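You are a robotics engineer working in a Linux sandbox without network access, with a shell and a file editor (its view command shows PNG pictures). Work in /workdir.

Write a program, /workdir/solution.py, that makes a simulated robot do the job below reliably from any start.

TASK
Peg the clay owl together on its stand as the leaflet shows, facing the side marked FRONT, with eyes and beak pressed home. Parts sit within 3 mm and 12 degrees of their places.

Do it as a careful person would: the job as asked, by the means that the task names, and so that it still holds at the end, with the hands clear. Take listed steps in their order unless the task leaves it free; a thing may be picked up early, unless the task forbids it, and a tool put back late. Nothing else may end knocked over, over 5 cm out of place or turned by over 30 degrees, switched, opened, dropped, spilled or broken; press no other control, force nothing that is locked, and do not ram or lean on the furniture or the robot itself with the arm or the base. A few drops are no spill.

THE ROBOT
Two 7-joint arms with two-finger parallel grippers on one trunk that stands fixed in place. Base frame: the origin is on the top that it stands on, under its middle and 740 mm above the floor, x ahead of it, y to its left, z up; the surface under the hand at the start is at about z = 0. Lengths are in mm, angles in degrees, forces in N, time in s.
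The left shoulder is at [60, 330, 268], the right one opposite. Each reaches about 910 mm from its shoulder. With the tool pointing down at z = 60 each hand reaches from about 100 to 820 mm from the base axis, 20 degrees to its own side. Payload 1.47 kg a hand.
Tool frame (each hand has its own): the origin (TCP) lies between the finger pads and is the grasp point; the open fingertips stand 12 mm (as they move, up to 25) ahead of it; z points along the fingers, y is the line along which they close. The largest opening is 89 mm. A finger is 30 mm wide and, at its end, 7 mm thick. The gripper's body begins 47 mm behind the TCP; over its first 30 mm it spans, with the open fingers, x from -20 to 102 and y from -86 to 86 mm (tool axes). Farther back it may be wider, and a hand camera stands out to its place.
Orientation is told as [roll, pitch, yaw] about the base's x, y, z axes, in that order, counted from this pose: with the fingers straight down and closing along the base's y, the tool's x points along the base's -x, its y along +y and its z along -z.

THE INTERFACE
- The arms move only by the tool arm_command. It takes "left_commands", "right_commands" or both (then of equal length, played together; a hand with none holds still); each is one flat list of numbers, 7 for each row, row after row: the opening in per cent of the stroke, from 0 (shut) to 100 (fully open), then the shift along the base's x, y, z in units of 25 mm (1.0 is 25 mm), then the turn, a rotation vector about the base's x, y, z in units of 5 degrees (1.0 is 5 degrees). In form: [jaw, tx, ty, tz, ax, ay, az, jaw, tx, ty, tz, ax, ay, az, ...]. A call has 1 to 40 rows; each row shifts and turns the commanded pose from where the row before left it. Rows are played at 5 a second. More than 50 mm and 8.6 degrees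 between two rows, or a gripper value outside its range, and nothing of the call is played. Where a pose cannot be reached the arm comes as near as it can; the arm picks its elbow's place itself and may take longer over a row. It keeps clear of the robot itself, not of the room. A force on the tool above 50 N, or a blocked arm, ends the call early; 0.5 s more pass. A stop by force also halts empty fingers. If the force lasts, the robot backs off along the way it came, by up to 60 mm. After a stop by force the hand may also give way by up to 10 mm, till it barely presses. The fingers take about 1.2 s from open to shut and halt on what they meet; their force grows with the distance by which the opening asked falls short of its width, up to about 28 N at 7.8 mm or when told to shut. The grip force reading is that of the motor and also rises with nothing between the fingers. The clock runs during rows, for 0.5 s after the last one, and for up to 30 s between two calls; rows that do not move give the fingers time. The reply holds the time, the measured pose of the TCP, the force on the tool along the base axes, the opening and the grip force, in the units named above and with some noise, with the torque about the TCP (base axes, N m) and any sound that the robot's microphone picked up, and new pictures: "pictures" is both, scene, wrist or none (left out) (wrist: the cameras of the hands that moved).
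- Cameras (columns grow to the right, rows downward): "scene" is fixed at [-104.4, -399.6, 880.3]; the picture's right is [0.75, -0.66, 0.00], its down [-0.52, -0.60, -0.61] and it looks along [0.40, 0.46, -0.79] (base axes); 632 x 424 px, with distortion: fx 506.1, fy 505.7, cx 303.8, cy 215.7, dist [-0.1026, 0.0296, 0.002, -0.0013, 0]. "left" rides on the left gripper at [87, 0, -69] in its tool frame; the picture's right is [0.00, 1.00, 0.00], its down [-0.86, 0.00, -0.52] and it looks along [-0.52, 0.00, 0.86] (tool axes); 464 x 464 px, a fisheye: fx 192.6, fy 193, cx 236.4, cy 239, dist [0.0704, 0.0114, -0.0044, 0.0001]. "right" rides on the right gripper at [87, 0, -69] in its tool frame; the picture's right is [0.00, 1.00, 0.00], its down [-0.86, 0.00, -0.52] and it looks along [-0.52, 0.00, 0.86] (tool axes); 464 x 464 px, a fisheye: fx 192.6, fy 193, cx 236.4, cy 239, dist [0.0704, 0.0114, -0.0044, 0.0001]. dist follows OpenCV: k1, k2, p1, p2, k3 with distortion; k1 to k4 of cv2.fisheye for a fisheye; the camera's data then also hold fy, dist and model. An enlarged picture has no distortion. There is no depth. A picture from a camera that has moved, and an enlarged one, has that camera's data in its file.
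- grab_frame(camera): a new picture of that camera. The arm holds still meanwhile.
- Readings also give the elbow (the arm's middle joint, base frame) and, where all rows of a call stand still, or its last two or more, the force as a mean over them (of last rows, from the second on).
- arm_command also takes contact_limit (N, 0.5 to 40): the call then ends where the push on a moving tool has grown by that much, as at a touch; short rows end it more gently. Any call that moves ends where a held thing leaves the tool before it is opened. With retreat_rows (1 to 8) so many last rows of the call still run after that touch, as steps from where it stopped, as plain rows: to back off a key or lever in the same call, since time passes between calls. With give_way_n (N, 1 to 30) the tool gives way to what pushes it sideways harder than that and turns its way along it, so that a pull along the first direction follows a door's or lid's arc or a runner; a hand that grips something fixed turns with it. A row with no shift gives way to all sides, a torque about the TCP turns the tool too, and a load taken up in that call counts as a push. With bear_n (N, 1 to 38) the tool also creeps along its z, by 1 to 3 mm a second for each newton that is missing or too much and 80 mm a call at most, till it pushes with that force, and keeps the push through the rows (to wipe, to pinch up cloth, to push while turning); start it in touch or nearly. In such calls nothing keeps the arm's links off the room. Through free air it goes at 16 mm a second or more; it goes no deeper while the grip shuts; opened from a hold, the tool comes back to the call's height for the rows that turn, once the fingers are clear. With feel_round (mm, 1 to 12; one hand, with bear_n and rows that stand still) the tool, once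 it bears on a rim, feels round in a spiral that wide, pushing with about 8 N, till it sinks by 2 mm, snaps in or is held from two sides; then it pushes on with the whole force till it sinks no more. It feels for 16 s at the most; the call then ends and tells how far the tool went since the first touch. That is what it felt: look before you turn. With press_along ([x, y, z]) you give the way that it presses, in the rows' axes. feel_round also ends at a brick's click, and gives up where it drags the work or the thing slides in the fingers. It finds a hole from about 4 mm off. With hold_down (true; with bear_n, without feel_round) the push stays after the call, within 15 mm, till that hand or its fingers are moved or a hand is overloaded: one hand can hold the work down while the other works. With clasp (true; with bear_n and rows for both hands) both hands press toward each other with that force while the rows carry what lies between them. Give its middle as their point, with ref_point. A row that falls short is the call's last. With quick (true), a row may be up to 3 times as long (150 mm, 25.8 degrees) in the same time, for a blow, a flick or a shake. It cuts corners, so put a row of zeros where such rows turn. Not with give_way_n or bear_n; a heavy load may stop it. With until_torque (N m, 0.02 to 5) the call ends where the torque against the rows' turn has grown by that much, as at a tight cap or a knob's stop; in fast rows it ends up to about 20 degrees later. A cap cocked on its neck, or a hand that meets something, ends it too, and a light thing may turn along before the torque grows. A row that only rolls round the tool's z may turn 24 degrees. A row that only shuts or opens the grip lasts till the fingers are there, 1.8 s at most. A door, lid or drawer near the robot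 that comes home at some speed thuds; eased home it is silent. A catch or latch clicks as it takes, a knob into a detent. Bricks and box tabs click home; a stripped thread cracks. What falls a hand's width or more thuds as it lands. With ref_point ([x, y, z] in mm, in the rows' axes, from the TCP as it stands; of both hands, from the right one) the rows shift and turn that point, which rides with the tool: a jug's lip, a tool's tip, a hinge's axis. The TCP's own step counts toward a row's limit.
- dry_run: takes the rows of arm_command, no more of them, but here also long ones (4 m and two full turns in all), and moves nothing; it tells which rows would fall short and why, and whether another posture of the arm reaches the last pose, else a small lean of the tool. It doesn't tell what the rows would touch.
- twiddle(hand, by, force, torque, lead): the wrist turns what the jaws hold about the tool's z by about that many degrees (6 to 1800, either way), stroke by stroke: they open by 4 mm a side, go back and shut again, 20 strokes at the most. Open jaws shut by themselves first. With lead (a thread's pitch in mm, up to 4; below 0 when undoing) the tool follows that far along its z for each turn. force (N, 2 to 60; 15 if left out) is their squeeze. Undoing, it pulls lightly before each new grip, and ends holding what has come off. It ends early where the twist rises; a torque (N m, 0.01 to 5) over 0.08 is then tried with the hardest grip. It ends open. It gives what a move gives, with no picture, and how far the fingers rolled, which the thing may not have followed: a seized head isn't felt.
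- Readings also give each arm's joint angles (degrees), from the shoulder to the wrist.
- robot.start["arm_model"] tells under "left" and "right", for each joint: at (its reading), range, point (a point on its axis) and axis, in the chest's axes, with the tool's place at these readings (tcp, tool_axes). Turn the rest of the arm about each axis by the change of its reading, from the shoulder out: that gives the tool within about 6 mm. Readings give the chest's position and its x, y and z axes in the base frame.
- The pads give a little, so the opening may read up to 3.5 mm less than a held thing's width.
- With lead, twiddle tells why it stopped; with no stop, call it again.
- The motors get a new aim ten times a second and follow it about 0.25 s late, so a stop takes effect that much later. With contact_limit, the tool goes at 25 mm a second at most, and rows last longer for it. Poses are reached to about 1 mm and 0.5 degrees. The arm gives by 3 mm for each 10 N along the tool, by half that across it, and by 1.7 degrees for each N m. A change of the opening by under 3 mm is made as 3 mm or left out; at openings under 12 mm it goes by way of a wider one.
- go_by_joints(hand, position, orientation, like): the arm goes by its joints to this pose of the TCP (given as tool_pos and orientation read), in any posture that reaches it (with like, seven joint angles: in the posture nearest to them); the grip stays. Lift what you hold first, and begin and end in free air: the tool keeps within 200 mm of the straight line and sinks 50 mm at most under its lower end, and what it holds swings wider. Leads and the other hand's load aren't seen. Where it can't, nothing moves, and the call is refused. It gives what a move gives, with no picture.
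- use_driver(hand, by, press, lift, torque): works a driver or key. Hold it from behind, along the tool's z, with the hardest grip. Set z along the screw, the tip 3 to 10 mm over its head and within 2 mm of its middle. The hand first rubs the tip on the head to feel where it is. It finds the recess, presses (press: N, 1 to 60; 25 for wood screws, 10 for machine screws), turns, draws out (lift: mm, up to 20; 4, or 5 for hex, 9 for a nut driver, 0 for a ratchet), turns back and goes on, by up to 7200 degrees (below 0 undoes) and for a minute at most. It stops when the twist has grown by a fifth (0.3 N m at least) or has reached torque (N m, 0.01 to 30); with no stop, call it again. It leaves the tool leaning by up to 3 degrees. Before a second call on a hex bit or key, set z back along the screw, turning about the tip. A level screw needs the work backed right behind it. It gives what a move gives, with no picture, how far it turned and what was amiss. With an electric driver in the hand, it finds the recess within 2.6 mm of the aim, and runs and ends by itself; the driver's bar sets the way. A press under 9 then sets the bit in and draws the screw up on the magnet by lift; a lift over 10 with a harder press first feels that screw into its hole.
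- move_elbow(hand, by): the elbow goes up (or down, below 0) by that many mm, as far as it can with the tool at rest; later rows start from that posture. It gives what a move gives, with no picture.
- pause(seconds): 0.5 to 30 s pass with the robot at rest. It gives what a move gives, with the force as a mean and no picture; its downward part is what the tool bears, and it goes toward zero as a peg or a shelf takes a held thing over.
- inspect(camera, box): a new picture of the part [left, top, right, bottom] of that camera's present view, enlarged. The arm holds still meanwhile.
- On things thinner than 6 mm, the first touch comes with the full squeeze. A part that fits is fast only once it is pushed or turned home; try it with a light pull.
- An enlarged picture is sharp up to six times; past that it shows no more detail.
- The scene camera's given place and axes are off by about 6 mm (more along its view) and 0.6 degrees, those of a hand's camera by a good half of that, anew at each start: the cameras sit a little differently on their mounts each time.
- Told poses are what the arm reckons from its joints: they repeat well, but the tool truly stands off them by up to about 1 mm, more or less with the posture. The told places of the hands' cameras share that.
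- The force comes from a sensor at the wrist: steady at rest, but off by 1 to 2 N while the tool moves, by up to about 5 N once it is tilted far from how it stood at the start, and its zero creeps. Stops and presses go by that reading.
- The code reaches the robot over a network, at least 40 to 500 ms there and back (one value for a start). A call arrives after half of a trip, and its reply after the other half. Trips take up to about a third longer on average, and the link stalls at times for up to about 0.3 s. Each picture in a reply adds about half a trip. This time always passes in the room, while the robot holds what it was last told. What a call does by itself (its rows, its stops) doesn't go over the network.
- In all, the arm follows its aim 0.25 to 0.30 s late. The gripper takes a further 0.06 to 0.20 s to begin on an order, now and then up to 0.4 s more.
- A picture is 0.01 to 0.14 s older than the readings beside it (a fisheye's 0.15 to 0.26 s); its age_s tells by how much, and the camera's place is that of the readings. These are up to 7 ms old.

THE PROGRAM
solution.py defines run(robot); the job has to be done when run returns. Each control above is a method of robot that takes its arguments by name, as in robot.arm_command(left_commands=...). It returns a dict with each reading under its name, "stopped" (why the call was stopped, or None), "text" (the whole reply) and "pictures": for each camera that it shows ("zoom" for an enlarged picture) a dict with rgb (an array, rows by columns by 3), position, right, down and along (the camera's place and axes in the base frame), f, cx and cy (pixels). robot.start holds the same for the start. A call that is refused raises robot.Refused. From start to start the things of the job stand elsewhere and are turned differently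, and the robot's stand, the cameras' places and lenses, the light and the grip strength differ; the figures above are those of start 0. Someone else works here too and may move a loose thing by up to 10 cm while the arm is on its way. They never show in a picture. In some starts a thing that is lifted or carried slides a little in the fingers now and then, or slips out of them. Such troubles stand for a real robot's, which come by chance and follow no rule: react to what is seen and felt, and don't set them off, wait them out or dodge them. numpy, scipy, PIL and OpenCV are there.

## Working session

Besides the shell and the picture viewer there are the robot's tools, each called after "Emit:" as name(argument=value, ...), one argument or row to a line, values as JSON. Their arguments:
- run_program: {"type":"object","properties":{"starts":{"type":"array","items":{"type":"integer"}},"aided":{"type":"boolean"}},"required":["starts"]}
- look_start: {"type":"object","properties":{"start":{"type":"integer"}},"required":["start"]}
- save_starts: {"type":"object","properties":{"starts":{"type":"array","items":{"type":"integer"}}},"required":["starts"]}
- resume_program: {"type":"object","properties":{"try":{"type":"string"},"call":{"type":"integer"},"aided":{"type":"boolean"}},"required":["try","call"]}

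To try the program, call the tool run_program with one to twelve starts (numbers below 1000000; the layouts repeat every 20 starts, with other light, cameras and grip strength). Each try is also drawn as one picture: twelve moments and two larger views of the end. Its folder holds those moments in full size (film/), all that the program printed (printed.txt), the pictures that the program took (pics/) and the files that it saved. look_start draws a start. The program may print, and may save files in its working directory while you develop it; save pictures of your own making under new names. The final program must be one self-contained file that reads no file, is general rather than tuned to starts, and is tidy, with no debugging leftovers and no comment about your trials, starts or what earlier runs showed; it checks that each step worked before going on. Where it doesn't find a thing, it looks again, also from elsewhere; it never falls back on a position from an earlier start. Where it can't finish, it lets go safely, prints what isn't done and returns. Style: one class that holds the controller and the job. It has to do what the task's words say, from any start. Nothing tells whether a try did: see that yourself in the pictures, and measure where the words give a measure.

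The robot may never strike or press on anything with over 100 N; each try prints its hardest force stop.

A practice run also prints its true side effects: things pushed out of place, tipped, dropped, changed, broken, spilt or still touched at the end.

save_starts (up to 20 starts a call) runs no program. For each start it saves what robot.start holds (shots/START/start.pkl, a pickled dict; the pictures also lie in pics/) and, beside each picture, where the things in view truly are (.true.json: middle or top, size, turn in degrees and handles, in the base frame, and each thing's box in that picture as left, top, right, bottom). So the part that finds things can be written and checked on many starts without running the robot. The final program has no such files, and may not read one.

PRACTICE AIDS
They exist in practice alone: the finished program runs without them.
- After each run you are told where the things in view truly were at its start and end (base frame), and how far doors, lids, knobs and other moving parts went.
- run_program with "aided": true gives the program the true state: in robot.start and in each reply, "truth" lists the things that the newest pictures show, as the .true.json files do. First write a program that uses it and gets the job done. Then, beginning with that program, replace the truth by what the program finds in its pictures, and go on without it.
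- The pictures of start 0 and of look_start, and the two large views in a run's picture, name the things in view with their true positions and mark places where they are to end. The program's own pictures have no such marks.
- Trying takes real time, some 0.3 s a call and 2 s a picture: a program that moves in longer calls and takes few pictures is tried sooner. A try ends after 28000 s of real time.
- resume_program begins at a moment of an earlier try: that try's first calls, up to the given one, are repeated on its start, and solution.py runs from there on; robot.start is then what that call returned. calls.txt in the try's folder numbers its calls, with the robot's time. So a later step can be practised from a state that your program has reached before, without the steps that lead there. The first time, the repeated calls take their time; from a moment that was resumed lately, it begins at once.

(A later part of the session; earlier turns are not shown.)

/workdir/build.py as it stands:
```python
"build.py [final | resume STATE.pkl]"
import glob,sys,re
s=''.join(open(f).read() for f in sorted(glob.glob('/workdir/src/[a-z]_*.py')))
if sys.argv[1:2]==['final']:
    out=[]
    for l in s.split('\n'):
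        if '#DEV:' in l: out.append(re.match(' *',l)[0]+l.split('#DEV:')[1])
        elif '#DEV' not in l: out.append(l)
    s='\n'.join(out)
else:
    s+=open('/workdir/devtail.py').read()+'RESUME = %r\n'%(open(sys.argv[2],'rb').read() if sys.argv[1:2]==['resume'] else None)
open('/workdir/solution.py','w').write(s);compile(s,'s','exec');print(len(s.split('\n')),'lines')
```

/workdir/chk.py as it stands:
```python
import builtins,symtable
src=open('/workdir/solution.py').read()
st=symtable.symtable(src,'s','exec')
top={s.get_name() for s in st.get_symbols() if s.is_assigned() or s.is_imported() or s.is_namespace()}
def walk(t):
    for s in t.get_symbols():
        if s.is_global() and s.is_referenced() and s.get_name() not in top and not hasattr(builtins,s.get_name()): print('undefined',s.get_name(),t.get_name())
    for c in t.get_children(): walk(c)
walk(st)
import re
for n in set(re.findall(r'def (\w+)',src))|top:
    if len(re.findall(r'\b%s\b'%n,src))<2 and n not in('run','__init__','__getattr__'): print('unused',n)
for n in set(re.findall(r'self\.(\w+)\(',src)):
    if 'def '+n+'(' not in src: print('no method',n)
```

```bash
cd /workdir; pkill -f dsim; tail -5 dsim1.txt; grep -c . dsim1.txt; grep FAILED dsim1.txt | cut -c1-200 | head -20; ls runs | tail -10
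```

```text
    []
398 [239.  97.   6.] gap31 tilt95 | tuft r1/5 P >1/0 (4s) calls 30 rows 216
    []
399 [ 456. -187.    6.] gap1 tilt95 | tuft F r1/5 P >1/0 (13s) calls 41 rows 346
    ['tuft:SHOVE6']
780
126 [ 97. 243.  33.] gap1 tilt0 | body NONE@[ 97. 243.  33.] F FAILED (43s) calls 0 rows 0
143 [ 125. -277.    6.] gap1 tilt95 | tuft NONE@[ 125. -277.    6.] F FAILED (18s) calls 0 rows 0
145 [133. 269.  28.] gap7 tilt90 | head NONE@[133. 269.  28.] F FAILED (39s) calls 0 rows 0
156 [ 138. -264.    6.] gap22 tilt95 | tuft NONE@[ 138. -264.    6.] F FAILED (46s) calls 0 rows 0
193 [65.  0.  8.] gap0 tilt53 | eye NONE@[65.  0.  8.] F FAILED (10s) calls 0 rows 0
235 [  70. -248.    8.] gap4 tilt53 | eye NONE@[  70. -248.    8.] F FAILED (15s) calls 0 rows 0
031_start414
031_start417
031_start418
032_start500
032_start501
032_start503
032_start507
032_start508
032_start509
032_start515
```

```bash
cd /workdir; wc -l src/*.py
```

```text
   145 src/a_geometry.py
   200 src/b_arm.py
   144 src/c_solids.py
    94 src/d_shapes.py
   225 src/e_vision.py
   280 src/f_finding.py
   241 src/g_grasps.py
   602 src/h_builder.py
   737 src/i_handling.py
  2668 total
```

```bash
cd /workdir; python3 build.py final; python3 chk.py; for s in 500 503 508 509; do echo == $s; grep -n INJECT runs/032_start$s/log.txt | cut -c1-200; cat runs/032_start$s/printed.txt | tail -3 | cut -c1-300; done; cat exp_drop.py
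```

```text
2626 lines
== 500
28: 198 c102 INJECT foot [ 324.71 -116.82  163.08]
97: 544 c291 INJECT body [338.55 149.77 243.89]
Not done: body, wing, wing, head, eye, eye, beak, tuft, tuft
== 503
28: 225 c108 INJECT foot [ 367.14 -126.57   95.33]
63: 448 c200 INJECT foot [ 504.52 -318.99  144.68]
93: 618 c291 INJECT tail [ 326.92 -407.78  118.79]
130: 814 c395 INJECT body [518.41 303.12 119.08]
Not done: body, wing, wing, head, eye, eye, beak, tuft, tuft
== 508
71: 435 c220 INJECT body [244.12 188.98 118.74]
115: 700 c329 INJECT wing [441.06  11.92 131.42]
140: 824 c392 INJECT head [229.7  318.23 132.56]
Not done: eye, eye, beak, tuft, tuft
== 509
29: 205 c99 INJECT foot [449.58 -16.16 194.46]
75: 440 c228 INJECT tail [ 176.86 -103.07  118.68]
108: 597 c310 INJECT body [223.68  57.49 119.87]
234:1500 c732 INJECT head [268.31 372.67 131.56]
Not done: tuft

_rng = [None]; _dropped = set(); _deliver = OwlBuilder.deliver; _move = OwlBuilder.move; _armed = [None]
def _drop(self, hand):
    LOG("INJECT", self.held[hand].kind, middle_of(self.held[hand]))
    self.set_jaws(hand, self.width(hand) + 12); self.set_jaws(hand, 0)
def _dl(self, hand, step):
    if _rng[0] is None: _rng[0] = np.random.default_rng(int(abs(self.robot.start["left_tool_pos"][0]) * 10))
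    if id(step) not in _dropped:
        _dropped.add(id(step))
        if _rng[0].random() < (0.9 if step.kind in ("body", "head") else 0.3):
            if _rng[0].random() < 0.65: return _drop(self, hand)
            _armed[0] = hand
    return _deliver(self, hand, step)
def _mv(self, hand, way, step=30.0, rest=0, **o):
    if _armed[0] == hand and step == 48 and self.held[hand]:
        _armed[0] = None
        _move(self, hand, way[:int(len(way) * _rng[0].uniform(0.2, 1))], step, 0); _drop(self, hand)
        return False
    return _move(self, hand, way, step, rest, **o)
OwlBuilder.deliver = _dl; OwlBuilder.move = _mv
```

```bash
cd /workdir; cat src/i_handling.py
```

```text
    # ------------------------------------------------------------ planning grasps

    def lying_site(self, thing):
        poses = twins_of(thing.shape, thing.T) if thing.shape.twins == 0 else [thing.T]
        below, stays = apply(self.named("stand").T, POST_TOP * Z) - thing.T[:3, 3], thing.step is not None
        lift = 32 + (0 if stays or norm(below[:2]) > 5 else below[2])
        return new_site(thing.shape, poses, self.solids_near(thing.T, thing), 0, lift * Z, stays=stays)

    def seat_site(self, thing, step):
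        """A part's seat; at a cost, the hand need only have room to bring it somewhat short of it."""
        seat = self.seat_of(step)
        out = seat[:3, 2] * (step.slide + 10) - seat[:3, 1] * (4 if step.kind == "wing" else 0)
        shorts = {"eye": [(0, 0)], "beak": [(0, 0), (1.3, 5)]}.get(step.kind, [(0, 0), (2, 2.4), (4, 5), (6, 14)])
        poses, costs, outs = zip(*[(T @ pose(Z * short), cost, out - seat[:3, 2] * short)
                                   for short, cost in shorts for T in twins_of(thing.shape, seat)])
        return new_site(thing.shape, poses, self.solids_near(seat, thing), costs, outs, play=3)

    def seat_of(self, step):
        return self.named(step.carrier).T @ step.seat

    def solids_near(self, T, but, within=180):
        near = [t for t in self.standing(but) if norm(middle_of(t) - T[:3, 3]) < within + t.shape.reach]
        near.sort(key=lambda t: norm(middle_of(t) - T[:3, 3]))
        return as_solids(near) + [(np.eye(4), TRUNK.pieces)] + self.wall_solids

    def way_out(self, tool, out, balls, points, solids):
        """A free way for the hand from a pose, first by the given shift and then on into open air."""
        hover = shifted(tool, out)
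        ways = [Z, unit(Z - tool[:3, 2]), -tool[:3, 2]] + list(unit(ring(1, 1, 8)))
        stages = np.array([shifted(hover, way * length) for length in (5, 30, 55, 80, 110, 150) for way in ways])
        centres = balls[:, :3] @ tool[:3, :3].T + stages[:, None, :3, 3]
        free = (self.ball_room(centres, balls[:, 3] + 16, FLIGHT_FLOOR) > 0) & (pillar_gap(centres, balls[:, 3]) > 45)
        for stage in stages[free][:8]:
            if gaps(points, straight(hover, stage, 12), solids).min() > 1.5:
                return [tool, hover, stage]
        return None

    def least_strain(self, hand, tool):
        """About how awkward it is for an arm to work with its tool at a pose; more so where that has failed."""
        key = hand, np.round(tool[:3, 1:] * (10, 10, 0.035)).astype(int).tobytes()
        if key not in self.strains:
            joints = postures(hand, tool)[0]
            self.strains[key] = self.strain(hand, joints, True).min() if len(joints) else np.inf
        return self.strains[key] + self.wariness(hand, tool)

    def wariness(self, hand, tool):
        """What it costs that a hand has already tried this step, the more so with its tool near this pose."""
        tried = [T for whose, T in self.setbacks if whose == hand]
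        return sum(0.5 + 6 * ramp(norm(np.divide(apart(tool, T), (60, 30))), 1, 0.3) for T in tried)

    def access(self, hand, grasp, site, limit, thorough):
        """The best way for a hand to get to a site with a grasp, if that costs less than the limit."""
        costs, best = rough_costs(site, [grasp])[0], None
        for k in np.argsort(costs):
            if costs[k] >= limit:
                break
            found = Record(cost=costs[k] + (0 if site.partner else self.least_strain(hand, site.poses[k] @ grasp.tool)))
            if thorough and found.cost < limit:
                if (hand, grasp.key, k) not in site.checked:
                    site.checked[hand, grasp.key, k] = self.close_check(hand, grasp, site, k)
                found = site.checked[hand, grasp.key, k]
            if found and found.cost < limit:
                best, limit = found, found.cost - 0.7
        return best

    def close_check(self, hand, grasp, site, k):
        """Checks all the way to one pose of a site, and finds how wide the jaws may open there."""
        tool, width, part = site.poses[k] @ grasp.tool, grasp.width, [(site.poses[k], site.shape.pieces)]
        if site.partner:
            return parting(site.shape, new_grasp(inverse(ALOFT) @ tool, width), site.partner)
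        passage = [shifted(tool, site.outs[k] * share) for share in (0, 0.1, 0.25, 0.45, 0.7, 1)]
        least = width + max(grasp.play, site.play)
        points = hand_points(width, least, True)
        if gaps(points, tool, site.solids)[0] + grasp.slack < LEAST_GAP:
            return None
        gap = gaps(points, passage, site.solids).min()
        if min(gap, gaps(hand_points(least, least, True), passage, part).min()) + grasp.slack < LEAST_GAP:
            return None
        middle = apply(inverse(grasp.tool), site.shape.middle)
        carried = np.zeros((0, 4)) if site.stays else [[*middle, site.shape.reach]]
        balls = np.r_[hand_balls(least + 7), WRIST_BALLS, carried]
        load = np.c_[apply(inverse(grasp.tool), site.shape.hull), np.zeros(len(site.shape.hull))]
        moving, solids = (points, site.solids + part) if site.stays else (np.r_[points, load], site.solids)
        way = self.way_out(tool, site.outs[k], balls, moving, solids)
        if way is None:
            return None
        opening = next((wide for wide in (least + 7, least + 4, least + 2) if min(gap, 1.9) - 0.1
                        < gaps(hand_points(width, wide, True), passage, site.solids).min()), least)
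        strain = self.tracks_out(hand, way)[1]
        cost = (site.costs[k] + gap_cost(gap + grasp.slack) + strain.min() + 6 * ramp((strain < np.inf).sum(), 5, 1)
                + self.wariness(hand, tool) + sight_cost(passage[4], middle, site.solids))
        return Record(cost=cost, way=way, opening=opening, T=site.poses[k])

    def serve(self, hand, grasp, sites, limit, thorough):
        """How a grasp serves at all of some sites, if that costs less than the limit."""
        found = Record(cost=grasp.cost, hand=hand, grasp=grasp, accesses=[], risk=0)
        for site in sites:
            access = self.access(hand, grasp, site, limit - found.cost, thorough)
            if not access:
                return None
            found.cost += access.cost
            found.accesses.append(access)
        return found

    def best_grasp(self, options, sites, hands, limit):
        """The hand and grasp that serve best at all of some sites, or None."""
        best = None
        for first in range(0, len(options), 24):
            batch = [g for g in options[first:first + 24] if g.bound < limit]
            for site in sites:
                batch = [g for g, costs in zip(batch, rough_costs(site, batch)) if g.cost + costs.min() < limit]
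            for grasp, hand in product(batch, hands):
                found = self.serve(hand, grasp, sites, limit, False) and self.serve(hand, grasp, sites, limit, True)
                if found:
                    best, limit = found, found.cost - 0.7
        return best

    def plan(self, thing, step):
        """How to pick a part up: for its seat, else for passing it on, else for laying it down elsewhere."""
        self.map_obstacles()
        shape, source, seat = thing.shape, self.lying_site(thing), self.seat_site(thing, step)
        options, laying = grasps(shape, thing.T), LAYING_COST * (1 + (self.layings + (step.kind == "beak")) / 2)
        best = self.best_grasp(options, [seat, source], HANDS, UTMOST_COST)
        if best: best.how = "direct"  #DEV
        for hand in HANDS if not best or best.cost > PASSING_COST + 6 else ():
            plain = self.best_grasp(options, [source], [hand], 45)
            takers = grasps(shape, self.seat_of(step))
            for _ in range(6) if plain else ():
                limit = (best.cost - 1 if best else 50) - PASSING_COST
                taker = self.best_grasp(takers, [seat], [OTHER[hand]], limit - plain.cost)
                if not taker:
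                    break
                giver = self.best_grasp(options, [passing_site(shape, taker.grasp), source], [hand], limit - taker.cost)
                if giver:
                    best = Record(**{**vars(giver), "cost": giver.cost + taker.cost + PASSING_COST})
                    best.how = "pass"  #DEV
                takers = [g for g in takers if norm(np.divide(apart(g.tool, taker.grasp.tool), (14, 35))) > 1]
            if plain and (not best or plain.cost + laying < best.cost):
                best = Record(**{**vars(plain), "cost": plain.cost + laying})
                best.how = "lay"  #DEV
        if not best or best.cost > laying + 10:
            options = sorted(options + grasps(shape, thing.T, makeshift_pinches), key=lambda g: g.bound)
            narrow = new_site(shape, source.poses, source.solids, 4, play=3)
            plain = self.best_grasp(options, [narrow], HANDS, best.cost - laying if best else 45)
            if plain: plain.how = "makeshift"  #DEV
            best = Record(**{**vars(plain), "cost": plain.cost + laying, "risk": plain.cost}) if plain else best
        return best

    def openness(self, thing, places):
        """How well the hands could get at a part at some places, and the room that it would have there."""
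        room = distance_to(as_solids(self.standing(thing)) + [(np.eye(4), TRUNK.pieces)], places)
        wide = self.ball_room((places + 150 * Z)[:, None], 0, -100)
        arms = np.min([norm(places[:, :2] - shoulder(hand)[:2]) for hand in HANDS], 0)
        remote = norm(places - self.named("stand").T[:3, 3]) / 30 + np.maximum(150 - places[:, 0], 0) / 2
        return np.minimum(room, 90) + np.minimum(wide, 200) / 3 + np.minimum(arms, 300) / 3 - remote, room

    def free_places(self, thing):
        """Places on the table with room round them, the best first."""
        places = np.array(list(product(np.arange(150, 560, 30.0), np.arange(-480, 481, 30.0), [10])))
        worth, room = self.openness(thing, places)
        order = np.argsort(self.random.uniform(0, 15, len(worth)) - worth)
        return places[order[room[order] > thing.shape.reach + 15], :2]

    def slides(self, thing, solids):
        """Level shifts by which a part can slide past all other things to a more open place, and their costs."""
        shape, middle, lengths = thing.shape, middle_of(thing), np.arange(10, 101, 10)
        load, holds = np.c_[shape.hull, np.zeros(len(shape.hull))], grasps(shape, thing.T)
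        for way in ring(1, 0, 24) @ self.named("stand").T[:3, :3].T:
            places = middle + lengths[:, None] * way
            free = gaps(load, [shifted(thing.T, place - middle + Z) for place in places], solids) > -0.6
            free &= ((places[:, :2] > self.edges[0] + 60) & (places[:, :2] < self.edges[1] - 60)).all(1)
            gains = self.openness(thing, places)[0] - self.openness(thing, middle[None])[0] + np.minimum(lengths, 30)
            gains[~np.logical_and.accumulate(free)] = 0
            if gains.max() > 5:
                shift = places[gains.argmax()] - middle
                hold = self.best_grasp(holds, [new_site(shape, [shifted(thing.T, shift)], solids)], HANDS, 15)
                if hold or gains.max() > 35:
                    yield shift, 10 * ramp(gains.max(), 120, 5) + (hold.cost if hold else 20) / 2

    def plan_shove(self, thing):
        """How to push a part that is hard to get at toward the open, as far as the hand has room; or None."""
        self.map_obstacles()
        solids, balls, options = self.solids_near(thing.T, thing, 280), hand_balls(24), []
        site, best, limit = new_site(thing.shape, [thing.T], solids, play=0, stays=True), None, 55
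        for shift, dislike in self.slides(thing, solids):
            sets = list(shoves(thing.shape, thing.T, unit(shift)))
            options += [(g.cost + dislike + c[0], dislike, g, shift) for g, c in zip(sets, rough_costs(site, sets))]
        for bound, dislike, setting, shift in sorted(options, key=lambda option: option[0]):
            if bound >= limit:
                break
            tool = thing.T @ setting.tool
            passage = np.array(straight(tool, shifted(tool, shift + 6 * unit(shift)), 6))
            free = pillar_gap(balls[:, :3] @ tool[:3, :3].T + passage[:, None, :3, 3], balls[:, 3]) > 48
            free = np.logical_and.accumulate(free & (gaps(hand_points(0, 0, True), passage, solids) > 1))
            dislike += 15 * (1 - free.mean())
            if free[2] and (plan := self.best_grasp([setting], [site], HANDS, limit - dislike)):
                way = [passage[free][-1]] + plan.accesses[0].way
                if self.tracks_out(plan.hand, way)[1].min() < np.inf:
                    best, limit = Record(hand=plan.hand, way=way), plan.cost + dislike - 2
                    best.cost = limit + 2  #DEV
        return best

    # ------------------------------------------------------------ handling parts

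    def holds(self, hand):
        """Whether the part is still between the jaws; if not, its place is no longer known."""
        thing = self.held[hand]
        if thing and self.width(hand) < 1.2:
            LOG("LOST", thing.kind, self.width(hand))  #DEV
            self.held[hand] = None
            self.forget(thing)
        return self.held[hand] is not None

    def hold_of(self, hand):
        """The grasp that a hand has on its part, as last seen."""
        thing, width = self.held[hand], round(self.width(hand) + 0.5)
        part = [(ALOFT @ thing.grip, thing.shape.pieces)]
        play = next((play for play in (3, 5, 8, 12, 20, 30) if width + play > 70
                     or gaps(hand_points(width + play, width + play, True), ALOFT, part)[0] > 0.4), 45)
        return new_grasp(inverse(thing.grip), width, 0, min(play, 81 - width), 0.9)

    def refit(self, thing, views, doubt, carrier=None):
        """Fits a part, and what is to carry it, to fresh views; tells whether it was found (None: it is hidden)."""
        trials = [new_thing(thing.kind, thing.T, doubt)]
        if carrier:
            trials.append(new_thing(carrier.kind, carrier.T, (0.9, 0.05) if carrier.kind == "stand" else (0.9, 2)))
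        others = [t for t in self.things if t is not thing and t is not carrier]
        adjust(trials, views, others, (3.5, 2.5, 1.5, 1, 0.7, 0.5, 0.5))
        if trials[0].seen < 25:
            LOG("  hidden", thing.kind)  #DEV
            return None
        if trials[0].agreement < (0.7 if len(views) > 1 else 0.45):
            known = others + trials[1:]
            area = 2 * thing.shape.area
            guesses = first_guesses([thing.kind], views, known, middle_of(thing), area, self.random, thing.T)
            found = best_fit(guesses, views, known)
            LOG("  sought", round(trials[0].agreement, 2), found and round(found.agreement, 2))  #DEV
            if found and found.agreement > max(trials[0].agreement + 0.1, 0.45 if len(views) > 1 else 0.8):
                trials[0].T = nearest_twin(thing.shape, found.T, thing.T)
< truncated lines 241-457 >
...ost) for R, cost in attitudes for above in (0.7, 3, 7, 15, 30)
                                 for T in twins_of(shape, laid(shape, place, turn(Z * 137.5 * i) @ R, above))])
            access = self.access(hand, hold, new_site(shape, poses, self.solids_near(poses[0], thing), costs), 70, True)
            if access:
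                plan = step and self.plan(new_thing(thing.kind, shifted(access.T, -Z * lowest(shape, access.T))), step)
                found.append((access.cost + (plan.cost if plan else 60 if step else 0), access))
                if min(cost for cost, _ in found) < 10 + 3 * len(found):
                    break
        LOG("  lay", [round(cost) for cost, _ in found])  #DEV
        self.layings += 1
        for _, access in sorted(found, key=lambda f: f[0]):
            if self.holds(hand) and self.approach(hand, access.way):
                self.move(hand, access.way[0], step=3, contact_limit=5)
                self.let_go(hand, access)
                self.forget(thing)

    # ------------------------------------------------------------ putting the owl together

    def line_up(self, hand, step, home, access):
        """Brings the held part just over its seat, as both hands' cameras show them; tells whether it is there."""
        thing, seat, other = self.held[hand], self.seat_of(step), OTHER[hand]
        mouth = apply(seat, Z * (step.slide if step.slide > 12 else 0))
        way = straight(access.way[1], access.way[0]) + straight(access.way[0], access.way[2], 30)
        track = follow(hand, self.joints(hand), way)[:, 0]
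        self.set_jaws(other, STROKE)
        size, views = 2 * thing.shape.reach + 45, []
        for attempt in range(4):
            keys = [mouth + seat[:3, 2] * out for out in (6, 0.5, 1, 3, 12)] + [middle_of(thing)]
            middle = (mouth + middle_of(thing)) / 2
            views = [self.zoom(other, middle, size)] if views else []
            if self.aim(keys, 2 * views + [self.camera(hand)], [other], (20, 32, 45), 230, thing, track):
                views.append(self.zoom(other, middle, size))
            if not self.holds(hand) or not self.refit(thing, views + [self.close_up(hand, thing)],
                                                      (1, 2) if attempt else (1.5, 6), self.named(step.carrier)):
                return False
            tool = self.seat_of(step) @ home @ inverse(thing.grip)
            width, solids = round(self.width(hand)), self.solids_near(seat, thing)
            gap = gaps(hand_points(width, width + 3, True), shifted(tool, seat[:3, 2]), solids)[0]
            ready = self.seat_of(step) @ pose(Z * (step.slide + 3.5), home[:3, :3])
            LOG("  off", *misfit(thing.shape, thing.T, ready), "gap %.1f" % gap)  #DEV
            if gap < -0.6 or apart(tool, access.way[0])[1] > 12:
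                return False
            lined_up = attempt and apart(thing.T, ready)[0] < 3 and apart(thing.T, ready)[1] < 5
            self.move(hand, ready @ inverse(thing.grip), step=4, rest=2, contact_limit=8)
            if lined_up:
                return True
        return False

    def push(self, hand, direction, travel, force):
        """Pushes so far along a direction, or till a force is reached; then takes the load off the arm."""
        goal = shifted(self.tool(hand), direction * travel)
        if self.move(hand, goal, step=2 if force < 10 else 1.2, contact_limit=force):
            lag = (goal - self.tool(hand))[:3, 3] @ direction
            if lag > 1:
                self.shift(hand, -direction * (lag - 0.5))

    def push_home(self, hand, thing):
        """Pushes on a tight part with growing force, till it is heard to snap in."""
        for force in (20, 30, 39):
            if not self.snapped:
                self.push(hand, -thing.T[:3, 2], 3 + 0.6 * force, force)
                LOG("  home", force, self.reply[hand + "_force"], self.width(hand))  #DEV

    def offset(self, thing, step):
        return misfit(thing.shape, thing.T, self.seat_of(step))[0]

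    def feel_in(self, hand, step, short):
        """Slides the held part into its seat; where it catches, the sideways force tells where to try next."""
        thing, axes = self.held[hand], self.seat_of(step)[:3, :3]
        out, odds, force = axes[:, 2], np.exp(-norm(MISSES) / 0.8), 5
        for _ in range(9):
            self.push(hand, -out, self.offset(thing, step)[2] - short + force / 6, force)
            off, free = self.offset(thing, step), self.force(hand)
            LOG("  push", force, off, free, self.width(hand))  #DEV
            if off[2] < short + (3.5 if step.tight else 1) or force > 15 or not self.holds(hand):
                break
            self.shift(hand, -2 * out, step=1, rest=2, contact_limit=15)
            lean, way = (self.force(hand) - free) @ axes, MISSES - off[:2]
            LOG("  lean", lean, self.reply[hand + "_wrist_torque"]); SHOW("push", [self.zoom(OTHER[hand], middle_of(thing), 90)], [thing])  #DEV
            if self.offset(thing, step)[2] < off[2] - 1.5 and lean[2] < 1.2:
                continue
            if off[2] < step.slide - step.taper - 2:
                force += 6
                back, aside = 3, np.clip(0.15 * lean[:2], -0.6, 0.6)
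            else:
                odds *= ramp(norm(way), 0.2, 1.2) * (1 + 0.9 * unit(way) @ lean[:2] / max(norm(lean[:2]), 2.5)) ** 2
                chances = (norm(MISSES[:, None] - MISSES) < 0.55) @ odds
                back, aside = max(step.slide + 4 - off[2], 4), way[chances.argmax()]
            self.shift(hand, back * out, axes[:, :2] @ aside, step=3, rest=1, contact_limit=15)

    def insert(self, hand, step, access):
        """Sets the held part into its seat and lets go, or comes back out with it."""
        thing, home = self.held[hand], inverse(self.seat_of(step)) @ access.T
        if not self.approach(hand, access.way):
            return
        self.snapped = False
        lined_up = self.holds(hand) and self.line_up(hand, step, home, access)
        if lined_up:
            self.feel_in(hand, step, home[2, 3])
        if not lined_up or self.offset(thing, step)[2] > min(step.slide - step.taper - 2, 20):
            self.shift(hand, self.seat_of(step)[:3, 2] * max(step.slide + 3.5 - self.offset(thing, step)[2], 0), step=4)
            self.move(hand, access.way[1], step=5)
            self.move(hand, access.way[2], rest=1)
            return
        if step.tight:
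            self.push_home(hand, thing)
        self.let_go(hand, access)
        thing.snapped = self.snapped
        middle, size = middle_of(thing), 2 * thing.shape.reach + 45
        self.check(thing, step, [self.zoom(h, middle, size) for h in HANDS if self.sees(h, middle, [])])

    def sits(self, thing, step):
        """Whether a part, as last seen, is in a step's seat, home or not."""
        if thing.kind != step.kind or not self.named(step.carrier):
            return False
        off, turned = misfit(thing.shape, thing.T, self.seat_of(step))
        return norm(off[:2]) < 2.8 and turned < 11 and -3 < off[2] < step.slide - 3

    def check(self, thing, step, views=()):
        """Looks whether a part is in its seat; if not, it has to be found anew."""
        size = 2 * thing.shape.reach + 45
        for count in (2, 3):
            views = self.look_round(middle_of(thing), size, count, views, heights=(20, 40), but=thing)
            found = self.refit(thing, views, (1.5, 4), self.named(step.carrier))
            LOG("  SEATED" if found else "  UNSEEN", thing.kind, *misfit(thing.shape, thing.T, self.seat_of(step)))  #DEV
            if found and thing.kind == "body":
                self.find_breast(thing, views)
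            if found and self.sits(thing, step):
                thing.step = step
                if step.tight and self.is_home(step):
                    thing.T = self.seat_of(step)
                return
            views = ()
        self.forget(thing)

    def press(self, thing):
        """Presses a seated part home with the shut fingers."""
        self.map_obstacles()
        site, proud = self.lying_site(thing), self.offset(thing, thing.step)[2]
        site.outs = 12 * site.poses[:, :3, 2]
        plan = self.best_grasp(presses(thing.shape), [site], HANDS, 45)
        LOG("  PRESS", plan and (plan.hand, round(plan.cost, 1), plan.accesses[0].way[0][:3, 2]))  #DEV
        if plan:
            hand, way, self.snapped = plan.hand, plan.accesses[0].way, False
            self.set_jaws(hand, 0)
            if self.approach(hand, way):
                self.push(hand, -thing.T[:3, 2], proud + 19, 8)
                if thing.step.tight:
                    self.push_home(hand, thing)
                self.move(hand, way[1], step=4)
                self.move(hand, way[2], rest=1)
                thing.snapped |= self.snapped
            self.set_jaws(hand, STROKE)

    def straighten(self, thing):
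        """Grips a part that sits on the post, turns it straight in its play and pushes it down."""
        self.map_obstacles()
        plan = self.best_grasp(grasps(thing.shape, thing.T), [self.lying_site(thing)], HANDS, 30)
        LOG("  STRAIGHTEN", thing.kind, plan and (plan.hand, round(plan.cost, 1)))  #DEV
        if plan:
            hand, access = plan.hand, plan.accesses[0]
            self.set_jaws(hand, access.opening)
            if self.approach(hand, access.way):
                if self.close_on(hand, thing, access.way[1], access.way[0]):
                    yaw = turn_vector(self.seat_of(thing.step)[:3, :3] @ thing.T[:3, :3].T) * Z
                    turned = nudged(thing.T, np.r_[0, 0, 0, yaw])
                    self.move(hand, turned @ inverse(thing.grip), rest=2, contact_limit=15)
                    self.push(hand, -Z, self.offset(thing, thing.step)[2] + 2, 12)
                self.let_go(hand, access)

    def fetch(self, step):
        """Tries to pick up a part for a step, or else to get it into the open; tells whether there was a way to."""
        self.gather()
        parts = [t for t in self.things if t.kind == step.kind and t.step is None]
        plans = [(plan, thing) for thing in parts if (plan := self.plan(thing, step))]
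        plan, thing = min(plans, key=lambda p: p[0].cost, default=(None, None))
        if (not plan or plan.risk > SHOVING_COST * (1 + self.shovings / 4)) and any(map(self.shove, parts)):
            self.shovings += 1
            return True
        if plan:
            LOG("PLAN", step.kind, plan.hand, plan.how, round(plan.cost, 1), middle_of(thing), "tilts", [angle_between(a.way[0][:3, 2], -Z).round() for a in plan.accesses[::-1]], "origin", inverse(plan.grasp.tool)[:3, 3], plan.grasp.width)  #DEV
            self.take(plan.hand, thing, plan.accesses[-1])
            return True
        for thing in parts:
            self.forget(thing)
        return False

    def deliver(self, hand, step):
        """Takes the held part to its seat, or to the other hand if that gets there better, or else to the table."""
        self.map_obstacles()
        shape, hold, seat = self.held[hand].shape, self.hold_of(hand), self.seat_site(self.held[hand], step)
        access = self.access(hand, hold, seat, UTMOST_COST, True)
        taker = self.best_grasp(grasps(shape, self.seat_of(step)), [passing_site(shape, hold), seat], [OTHER[hand]],
                                access.cost - PASSING_COST if access else UTMOST_COST)
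        LOG("  deliver", hand, access and (round(access.cost, 1), access.way[0][:3, 2]), taker and ("PASS", round(taker.cost, 1)))  #DEV
        if taker:
            self.pass_over(hand, taker.grasp, taker.accesses[0])
        elif access:
            self.insert(hand, step, access)
        else:
            self.lay(hand, step)

    def seated(self, step):
        return next((thing for thing in self.things if thing.step is step), None)

    def is_home(self, step):
        thing = self.seated(step)
        if not thing or not self.named(step.carrier):
            return False
        proud = self.offset(thing, step)[2]
        if step.tight:
            return thing.snapped and proud < 2.5 or thing.pressed > 1 and proud < 1.2
        return proud < (2.5 if thing.pressed else 1.3)

    def do_step(self, step):
        """Works at a step till its part is seen to be home; tells whether it is."""
        self.setbacks, self.layings, self.shovings = [], 0, 0
        for _ in range(24):
            thing, hand = self.seated(step), next((hand for hand in HANDS if self.holds(hand)), None)
            if self.is_home(step) or not self.named(step.carrier):
                break
            if thing:
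                (self.straighten if thing.shape.bulky else self.press)(thing)
                thing.pressed += 1
                self.check(thing, step)
            elif hand:
                self.deliver(hand, step)
            elif not self.fetch(step):
                break
        return self.is_home(step)

    def review(self):
        """Turns the head straight and looks the whole owl over; tells whether all parts are home."""
        neck = next(step for step in STEPS if step.kind == "head")
        for _ in range(2):
            head = self.seated(neck)
            if head and misfit(head.shape, head.T, self.seat_of(neck))[1] > 2.5:
                self.straighten(head)
                self.check(head, neck)
        views = self.look_round(apply(self.named("stand").T, 95 * Z), 170, 4, heights=(20, 35))
        for step in STEPS:
            if self.seated(step) and self.named(step.carrier):
                self.check(self.seated(step), step, views)
        self.gather()
        return all(self.is_home(step) for step in STEPS)

    def assemble(self):
        """Goes through the leaflet's steps, as far as they are not done; tells whether the owl is whole."""
        self.oriented = self.oriented or self.get_bearings()
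        return self.oriented and all(self.do_step(step) for step in STEPS) and self.review()

    def leave(self):
        """Empties the hands and takes them clear; tells whether that worked."""
        self.setbacks = []
        for hand in HANDS:
            if self.holds(hand):
                self.lay(hand)
        self.map_obstacles()
        return all([self.make_way(hand, None) and not self.holds(hand) for hand in HANDS])

    def attempt(self, phase):
        """Runs a phase of the job; a refused call or another fault ends it as not done."""
        self.meeting = False
        try:
            return phase()
        except Exception as fault:
            LOG(traceback.format_exc())  #DEV
            print(f"Interrupted by {fault!r}")
            return False

    def build(self):
        for phase in (self.assemble, self.leave):
            for _ in range(4):
                if self.attempt(phase):
                    break
        left = [step.kind for step in STEPS if not self.is_home(step)]
        print("Not done: " + ", ".join(left) if left else "The owl is pegged together.")


def run(robot):
    OwlBuilder(robot).build()
```

```bash
cd /workdir; sed -n 238,460p src/i_handling.py
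```

```text
            LOG("  sought", round(trials[0].agreement, 2), found and round(found.agreement, 2))  #DEV
            if found and found.agreement > max(trials[0].agreement + 0.1, 0.45 if len(views) > 1 else 0.8):
                trials[0].T = nearest_twin(thing.shape, found.T, thing.T)
                adjust(trials, views, others, (1.5, 1, 0.7, 0.5))
        LOG("  refit", thing.kind, len(views), [(round(t.agreement, 2), t.seen) for t in trials], *misfit(thing.shape, trials[0].T, thing.T)); SHOW(thing.kind, views, trials)  #DEV
        if trials[0].agreement < (0.45 if len(views) > 1 else 0.3):
            return False
        if carrier and trials[1].agreement > 0.3:
            self.place(carrier, trials[1].T)
        self.place(thing, trials[0].T)
        for hand in HANDS:
            if self.held[hand] is thing:
                thing.grip = inverse(self.tool(hand)) @ thing.T
        return True

    def close_up(self, hand, thing):
        view = self.zoom(hand, middle_of(thing), 2 * thing.shape.reach + 25)
        view.slack = (0.15, 0.03)
        return view

    def approach(self, hand, way):
        """Takes a hand to the last halt on its way in; whatever comes of it, the next try is to differ."""
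        self.setbacks.append((hand, way[-3]))
        if not self.stage(hand, way):
            LOG("  NOSTAGE")  #DEV
            return False
        if self.move(hand, way[-1]) and self.move(hand, way[-2], rest=2, contact_limit=10):
            return True
        self.move(hand, way[-1], step=8)
        return False

    def close_on(self, hand, thing, hover, tool):
        """Brings the open jaws round a part and shuts them; tells whether they hold it."""
        self.move(hand, [hover, tool], step=3, contact_limit=6)
        LOG("  down", self.tool(hand)[:3, 3] - tool[:3, 3], self.reply[hand + "_force"])  #DEV
        if apart(self.tool(hand), tool)[0] > 2.5:
            return False
        opening = self.width(hand)
        self.set_jaws(hand, 0)
        LOG("  width", self.width(hand), self.reply[hand + "_force"], self.reply[hand + "_grasp_force"])  #DEV
        if self.width(hand) < 1.2:
            self.set_jaws(hand, opening)
            return False
        if self.held[OTHER[hand]]:
            self.held[OTHER[hand]] = None
            self.set_jaws(OTHER[hand], self.width(OTHER[hand]) + 11)
        self.held[hand], thing.grip = thing, inverse(self.tool(hand)) @ thing.T
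        return True

    def ease_out(self, hand, top):
        """Pulls the held part steadily out of a top on which the other hand bears; the grip is renewed as it creeps."""
        thing, other = self.held[hand], OTHER[hand]
        for _ in range(5):
            width = round(self.width(hand))
            for _ in range(2):
                self.bear(hand, 0 * Z)
            self.held[hand] = None
            self.set_jaws(hand, width + 8)
            spare = apply(self.tool(hand), hand_points(width, width, False)[:, :3])[:, 2].min() - top - 1
            if not self.close_on(hand, thing, self.tool(hand), shifted(self.tool(hand), -min(spare, 6) * Z)):
                return
            for force in (14, 24, 28, 28, 28, 28):
                if self.force(other)[2] < force - 7:
                    self.bear(other, force * Z)
                    LOG("  bearing", self.force(other))  #DEV
            start = self.tool(hand)[2, 3]
            for _ in range(32):
                self.bear(hand, -13 * Z, rest=15)
                risen = self.tool(hand)[2, 3] - start
                LOG("  ease", round(risen, 1), self.force(hand), self.force(OTHER[hand]), self.width(hand))  #DEV
                if not self.holds(hand) or risen > 15:
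                    return
                if risen > 5 and self.force(hand)[2] < -4:
                    break
        self.held[hand] = None
        self.set_jaws(hand, self.width(hand) + 8)

    def hold_down(self, hand, block, passage):
        """Sets the shut fingers on a peg block, clear of the other hand's passage; gives the way back out, or None."""
        part, width = self.held[OTHER[hand]], round(self.width(OTHER[hand]))
        balls, into = hand_balls(width + 8), inverse(block.T)
        swept = np.concatenate([np.c_[apply(into @ T, balls[:, :3]), balls[:, 3]] for T in passage])
        solids = [(T, hand_pieces(width + 16)) for T in passage] + self.solids_near(block.T, block)
        options = bearings(block.shape, apply(into, middle_of(part)), swept)
        self.set_jaws(hand, 0)
        for _ in range(4):
            self.map_obstacles()
            self.obstacles += [box(passage[0], (-60, -70, -150), (60, 70, 0)),
                               box(passage[0], (0, -35, -130), (125, 35, -45))]
            site = new_site(block.shape, [block.T], solids, 0, 20 * Z, play=0, stays=True)
            plan = self.best_grasp(options, [site], [hand], 45)
            LOG("  HOLD", plan and (plan.cost, plan.accesses[0].way[0][:3, 2], apply(into @ plan.accesses[0].way[0], 25 * Z)))  #DEV
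            if plan and self.approach(hand, way := plan.accesses[0].way):
                self.move(hand, shifted(way[0], -3 * Z), step=3, contact_limit=4)
                return way
        return None

    def unplug(self, hand, hover, tare):
        """Frees the held part if it sticks in a peg block, which the other hand then holds down; or else lets go."""
        thing, tool, other = self.held[hand], self.tool(hand), OTHER[hand]
        for block in self.supports():
            if block.kind == "stand" or distance_to(as_solids([block]), apply(thing.T, -11 * Z)) > -0.5:
                continue
            self.shift(hand, 13 * Z, step=3)
            load = self.load(hand) - tare
            LOG("  load", round(load, 2))  #DEV
            if load < 0.8 or not self.holds(hand):
                return
            self.move(hand, tool, step=3, contact_limit=6)
            self.meeting = True
            way = self.hold_down(other, block, (tool, hover))
            if way:
                self.ease_out(hand, apply(block.T, block.shape.hull)[:, 2].max())
                for _ in range(2):
                    self.bear(other, 0 * Z)
                self.shift(other, 20 * Z, step=5)
                self.move(other, way[2], rest=1)
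            else:
                self.held[hand] = None
                self.set_jaws(hand, self.width(hand) + 8)
            self.meeting = False
            self.set_jaws(other, STROKE)
            self.map_obstacles()
            self.make_way(other, None)

    def take(self, hand, thing, access):
        """Picks a part up from where it lies."""
        tool, hover, stage = access.way
        self.set_jaws(hand, access.opening)
        self.setbacks.append((hand, tool))
        if not self.stage(hand, access.way) or not self.unmoved(self.frame(hand)):
            return
        before = apply(inverse(thing.T), apply(tool, 20 * Z))
        there = (self.move(hand, [stage, hover], rest=2, contact_limit=10)
                 and self.refit(thing, [self.close_up(hand, thing)], (0.8, 0.8, 0.3, 0.5, 0.5, 1.5)) is not False)
        shift = apply(thing.T, before) - apply(tool, 20 * Z)
        if there and norm(shift) < 3.5 and differ(thing.shape, thing.T, access.T) < 5:
            tare = self.load(hand)
            if self.close_on(hand, thing, shifted(hover, shift), shifted(tool, shift)):
                self.unplug(hand, hover, tare)
        self.move(hand, hover, step=8)
        self.move(hand, stage, rest=2)
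        if self.holds(hand):
            self.refit(thing, [self.close_up(hand, thing)], (0.5, 2.5))
        else:
            self.forget(thing)

    def shove(self, thing):
        """Pushes a part into the open with shut fingers; tells whether there was a way to."""
        plan = self.plan_shove(thing)
        if not plan:
            return False
        hand, (end, start, hover, stage) = plan.hand, plan.way
        LOG("  SHOVE", thing.kind, hand, round(plan.cost, 1), middle_of(thing), (end - start)[:3, 3], start[:3, 1], start[:3, 2])  #DEV
        self.set_jaws(hand, 0)
        if self.approach(hand, plan.way):
            if self.unmoved(self.frame(hand)):
                self.move(hand, shifted(start, -Z), step=2, contact_limit=3)
                LOG("  touch", self.tool(hand)[:3, 3] - start[:3, 3], self.force(hand))  #DEV
            if apart(self.tool(hand), start)[0] < 3:
                self.shift(hand, (end - start)[:3, 3], step=4, contact_limit=6)
                LOG("  slid", self.tool(hand)[:3, 3] - start[:3, 3], self.force(hand))  #DEV
                self.shift(hand, 1.5 * unit((start - end)[:3, 3]), 24 * Z, step=4, contact_limit=10)
            self.move(hand, [hover, stage], step=10, rest=1)
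            self.forget(thing)
        self.set_jaws(hand, STROKE)
        return True

    def offer(self, hand, way):
        """Holds the part out, low and beside the stand, where the other hand can follow a way in this tool's axes."""
        self.map_obstacles()
        other, facing = OTHER[hand], turn_onto(Z - way[0][:3, 2], SIDE[hand] * Y)
        angles = self.random.uniform(-1, 1, (500, 3)) * (180, 25, 45)
        turns = Rotation.from_euler("yxz", angles, degrees=True).as_matrix()
        places = self.random.uniform((200, -220, 110), (480, 220, 330), (500, 3))
        poses = np.array([pose(place, R @ facing) for place, R in zip(places, turns)])
        costs = places[:, 2] / 60 + 4 * ramp(norm((places - self.named("stand").T[:3, 3])[:, :2]), 160, 80)
        for whose, T in ((hand, np.eye(4)), (other, way[0]), (other, way[2])):
            joints, which = postures(whose, poses @ T, 18, 18, 40)
            if not len(joints):
                return False
            ease = np.bincount(which, np.exp(-self.strain(whose, joints, other=UPRIGHT)), len(poses))
            poses, costs = poses[ease > 0], costs[ease > 0] - np.log(ease[ease > 0])
        best = np.argsort(costs)[:12]
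        self.make_way(other, None)
        return bool(self.go_to_any({hand: (poses[best], costs[best])}))

    def pass_over(self, hand, grasp, access):
        """Passes the held part to the other hand, which takes it with the given grasp."""
        thing, other = self.held[hand], OTHER[hand]
        self.set_jaws(other, access.opening)
        if not self.offer(hand, thing.grip @ access.way) or not self.holds(hand):
            return
        self.meeting, way = True, thing.T @ access.way
        if self.approach(other, way):
            if (self.holds(hand) and self.refit(thing, [self.close_up(h, thing) for h in HANDS], (1.5, 6))
                    and parting(thing.shape, new_grasp(access.way[0], grasp.width), self.hold_of(hand))):
                way = thing.T @ access.way
                self.close_on(other, thing, way[1], way[0])
            self.move(other, way[1], step=5)
            self.move(other, way[2], rest=2)
            if self.holds(other):
                self.refit(thing, [self.close_up(other, thing)], (0.4, 2))
        self.meeting = False

    def let_go(self, hand, access):
        """Opens the jaws and draws the hand back."""
        self.held[hand] = None
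        self.set_jaws(hand, access.opening)
        self.shift(hand, (access.way[1] - access.way[0])[:3, 3], step=5)
        self.move(hand, access.way[2], rest=2)

    def lay(self, hand, step=None):
        """Lays the held part down at a free place, so that it can be taken from there for a step."""
        self.map_obstacles()
        thing, shape, hold, found = self.held[hand], self.held[hand].shape, self.hold_of(hand), []
        attitudes = [(turn(X * tilt), 3 * k) for k, tilt in enumerate(shape.rests)]
        attitudes += [(TOOL_DOWN @ turn(Y * lean) @ thing.grip[:3, :3], 20) for lean in (0, -35, 35)]
        for i, place in enumerate(self.free_places(thing)[:30]):
            poses, costs = zip(*[(T, above + cost) for R, cost in attitudes for above in (0.7, 3, 7, 15, 30)
                                 for T in twins_of(shape, laid(shape, place, turn(Z * 137.5 * i) @ R, above))])
            access = self.access(hand, hold, new_site(shape, poses, self.solids_near(poses[0], thing), costs), 70, True)
            if access:
```

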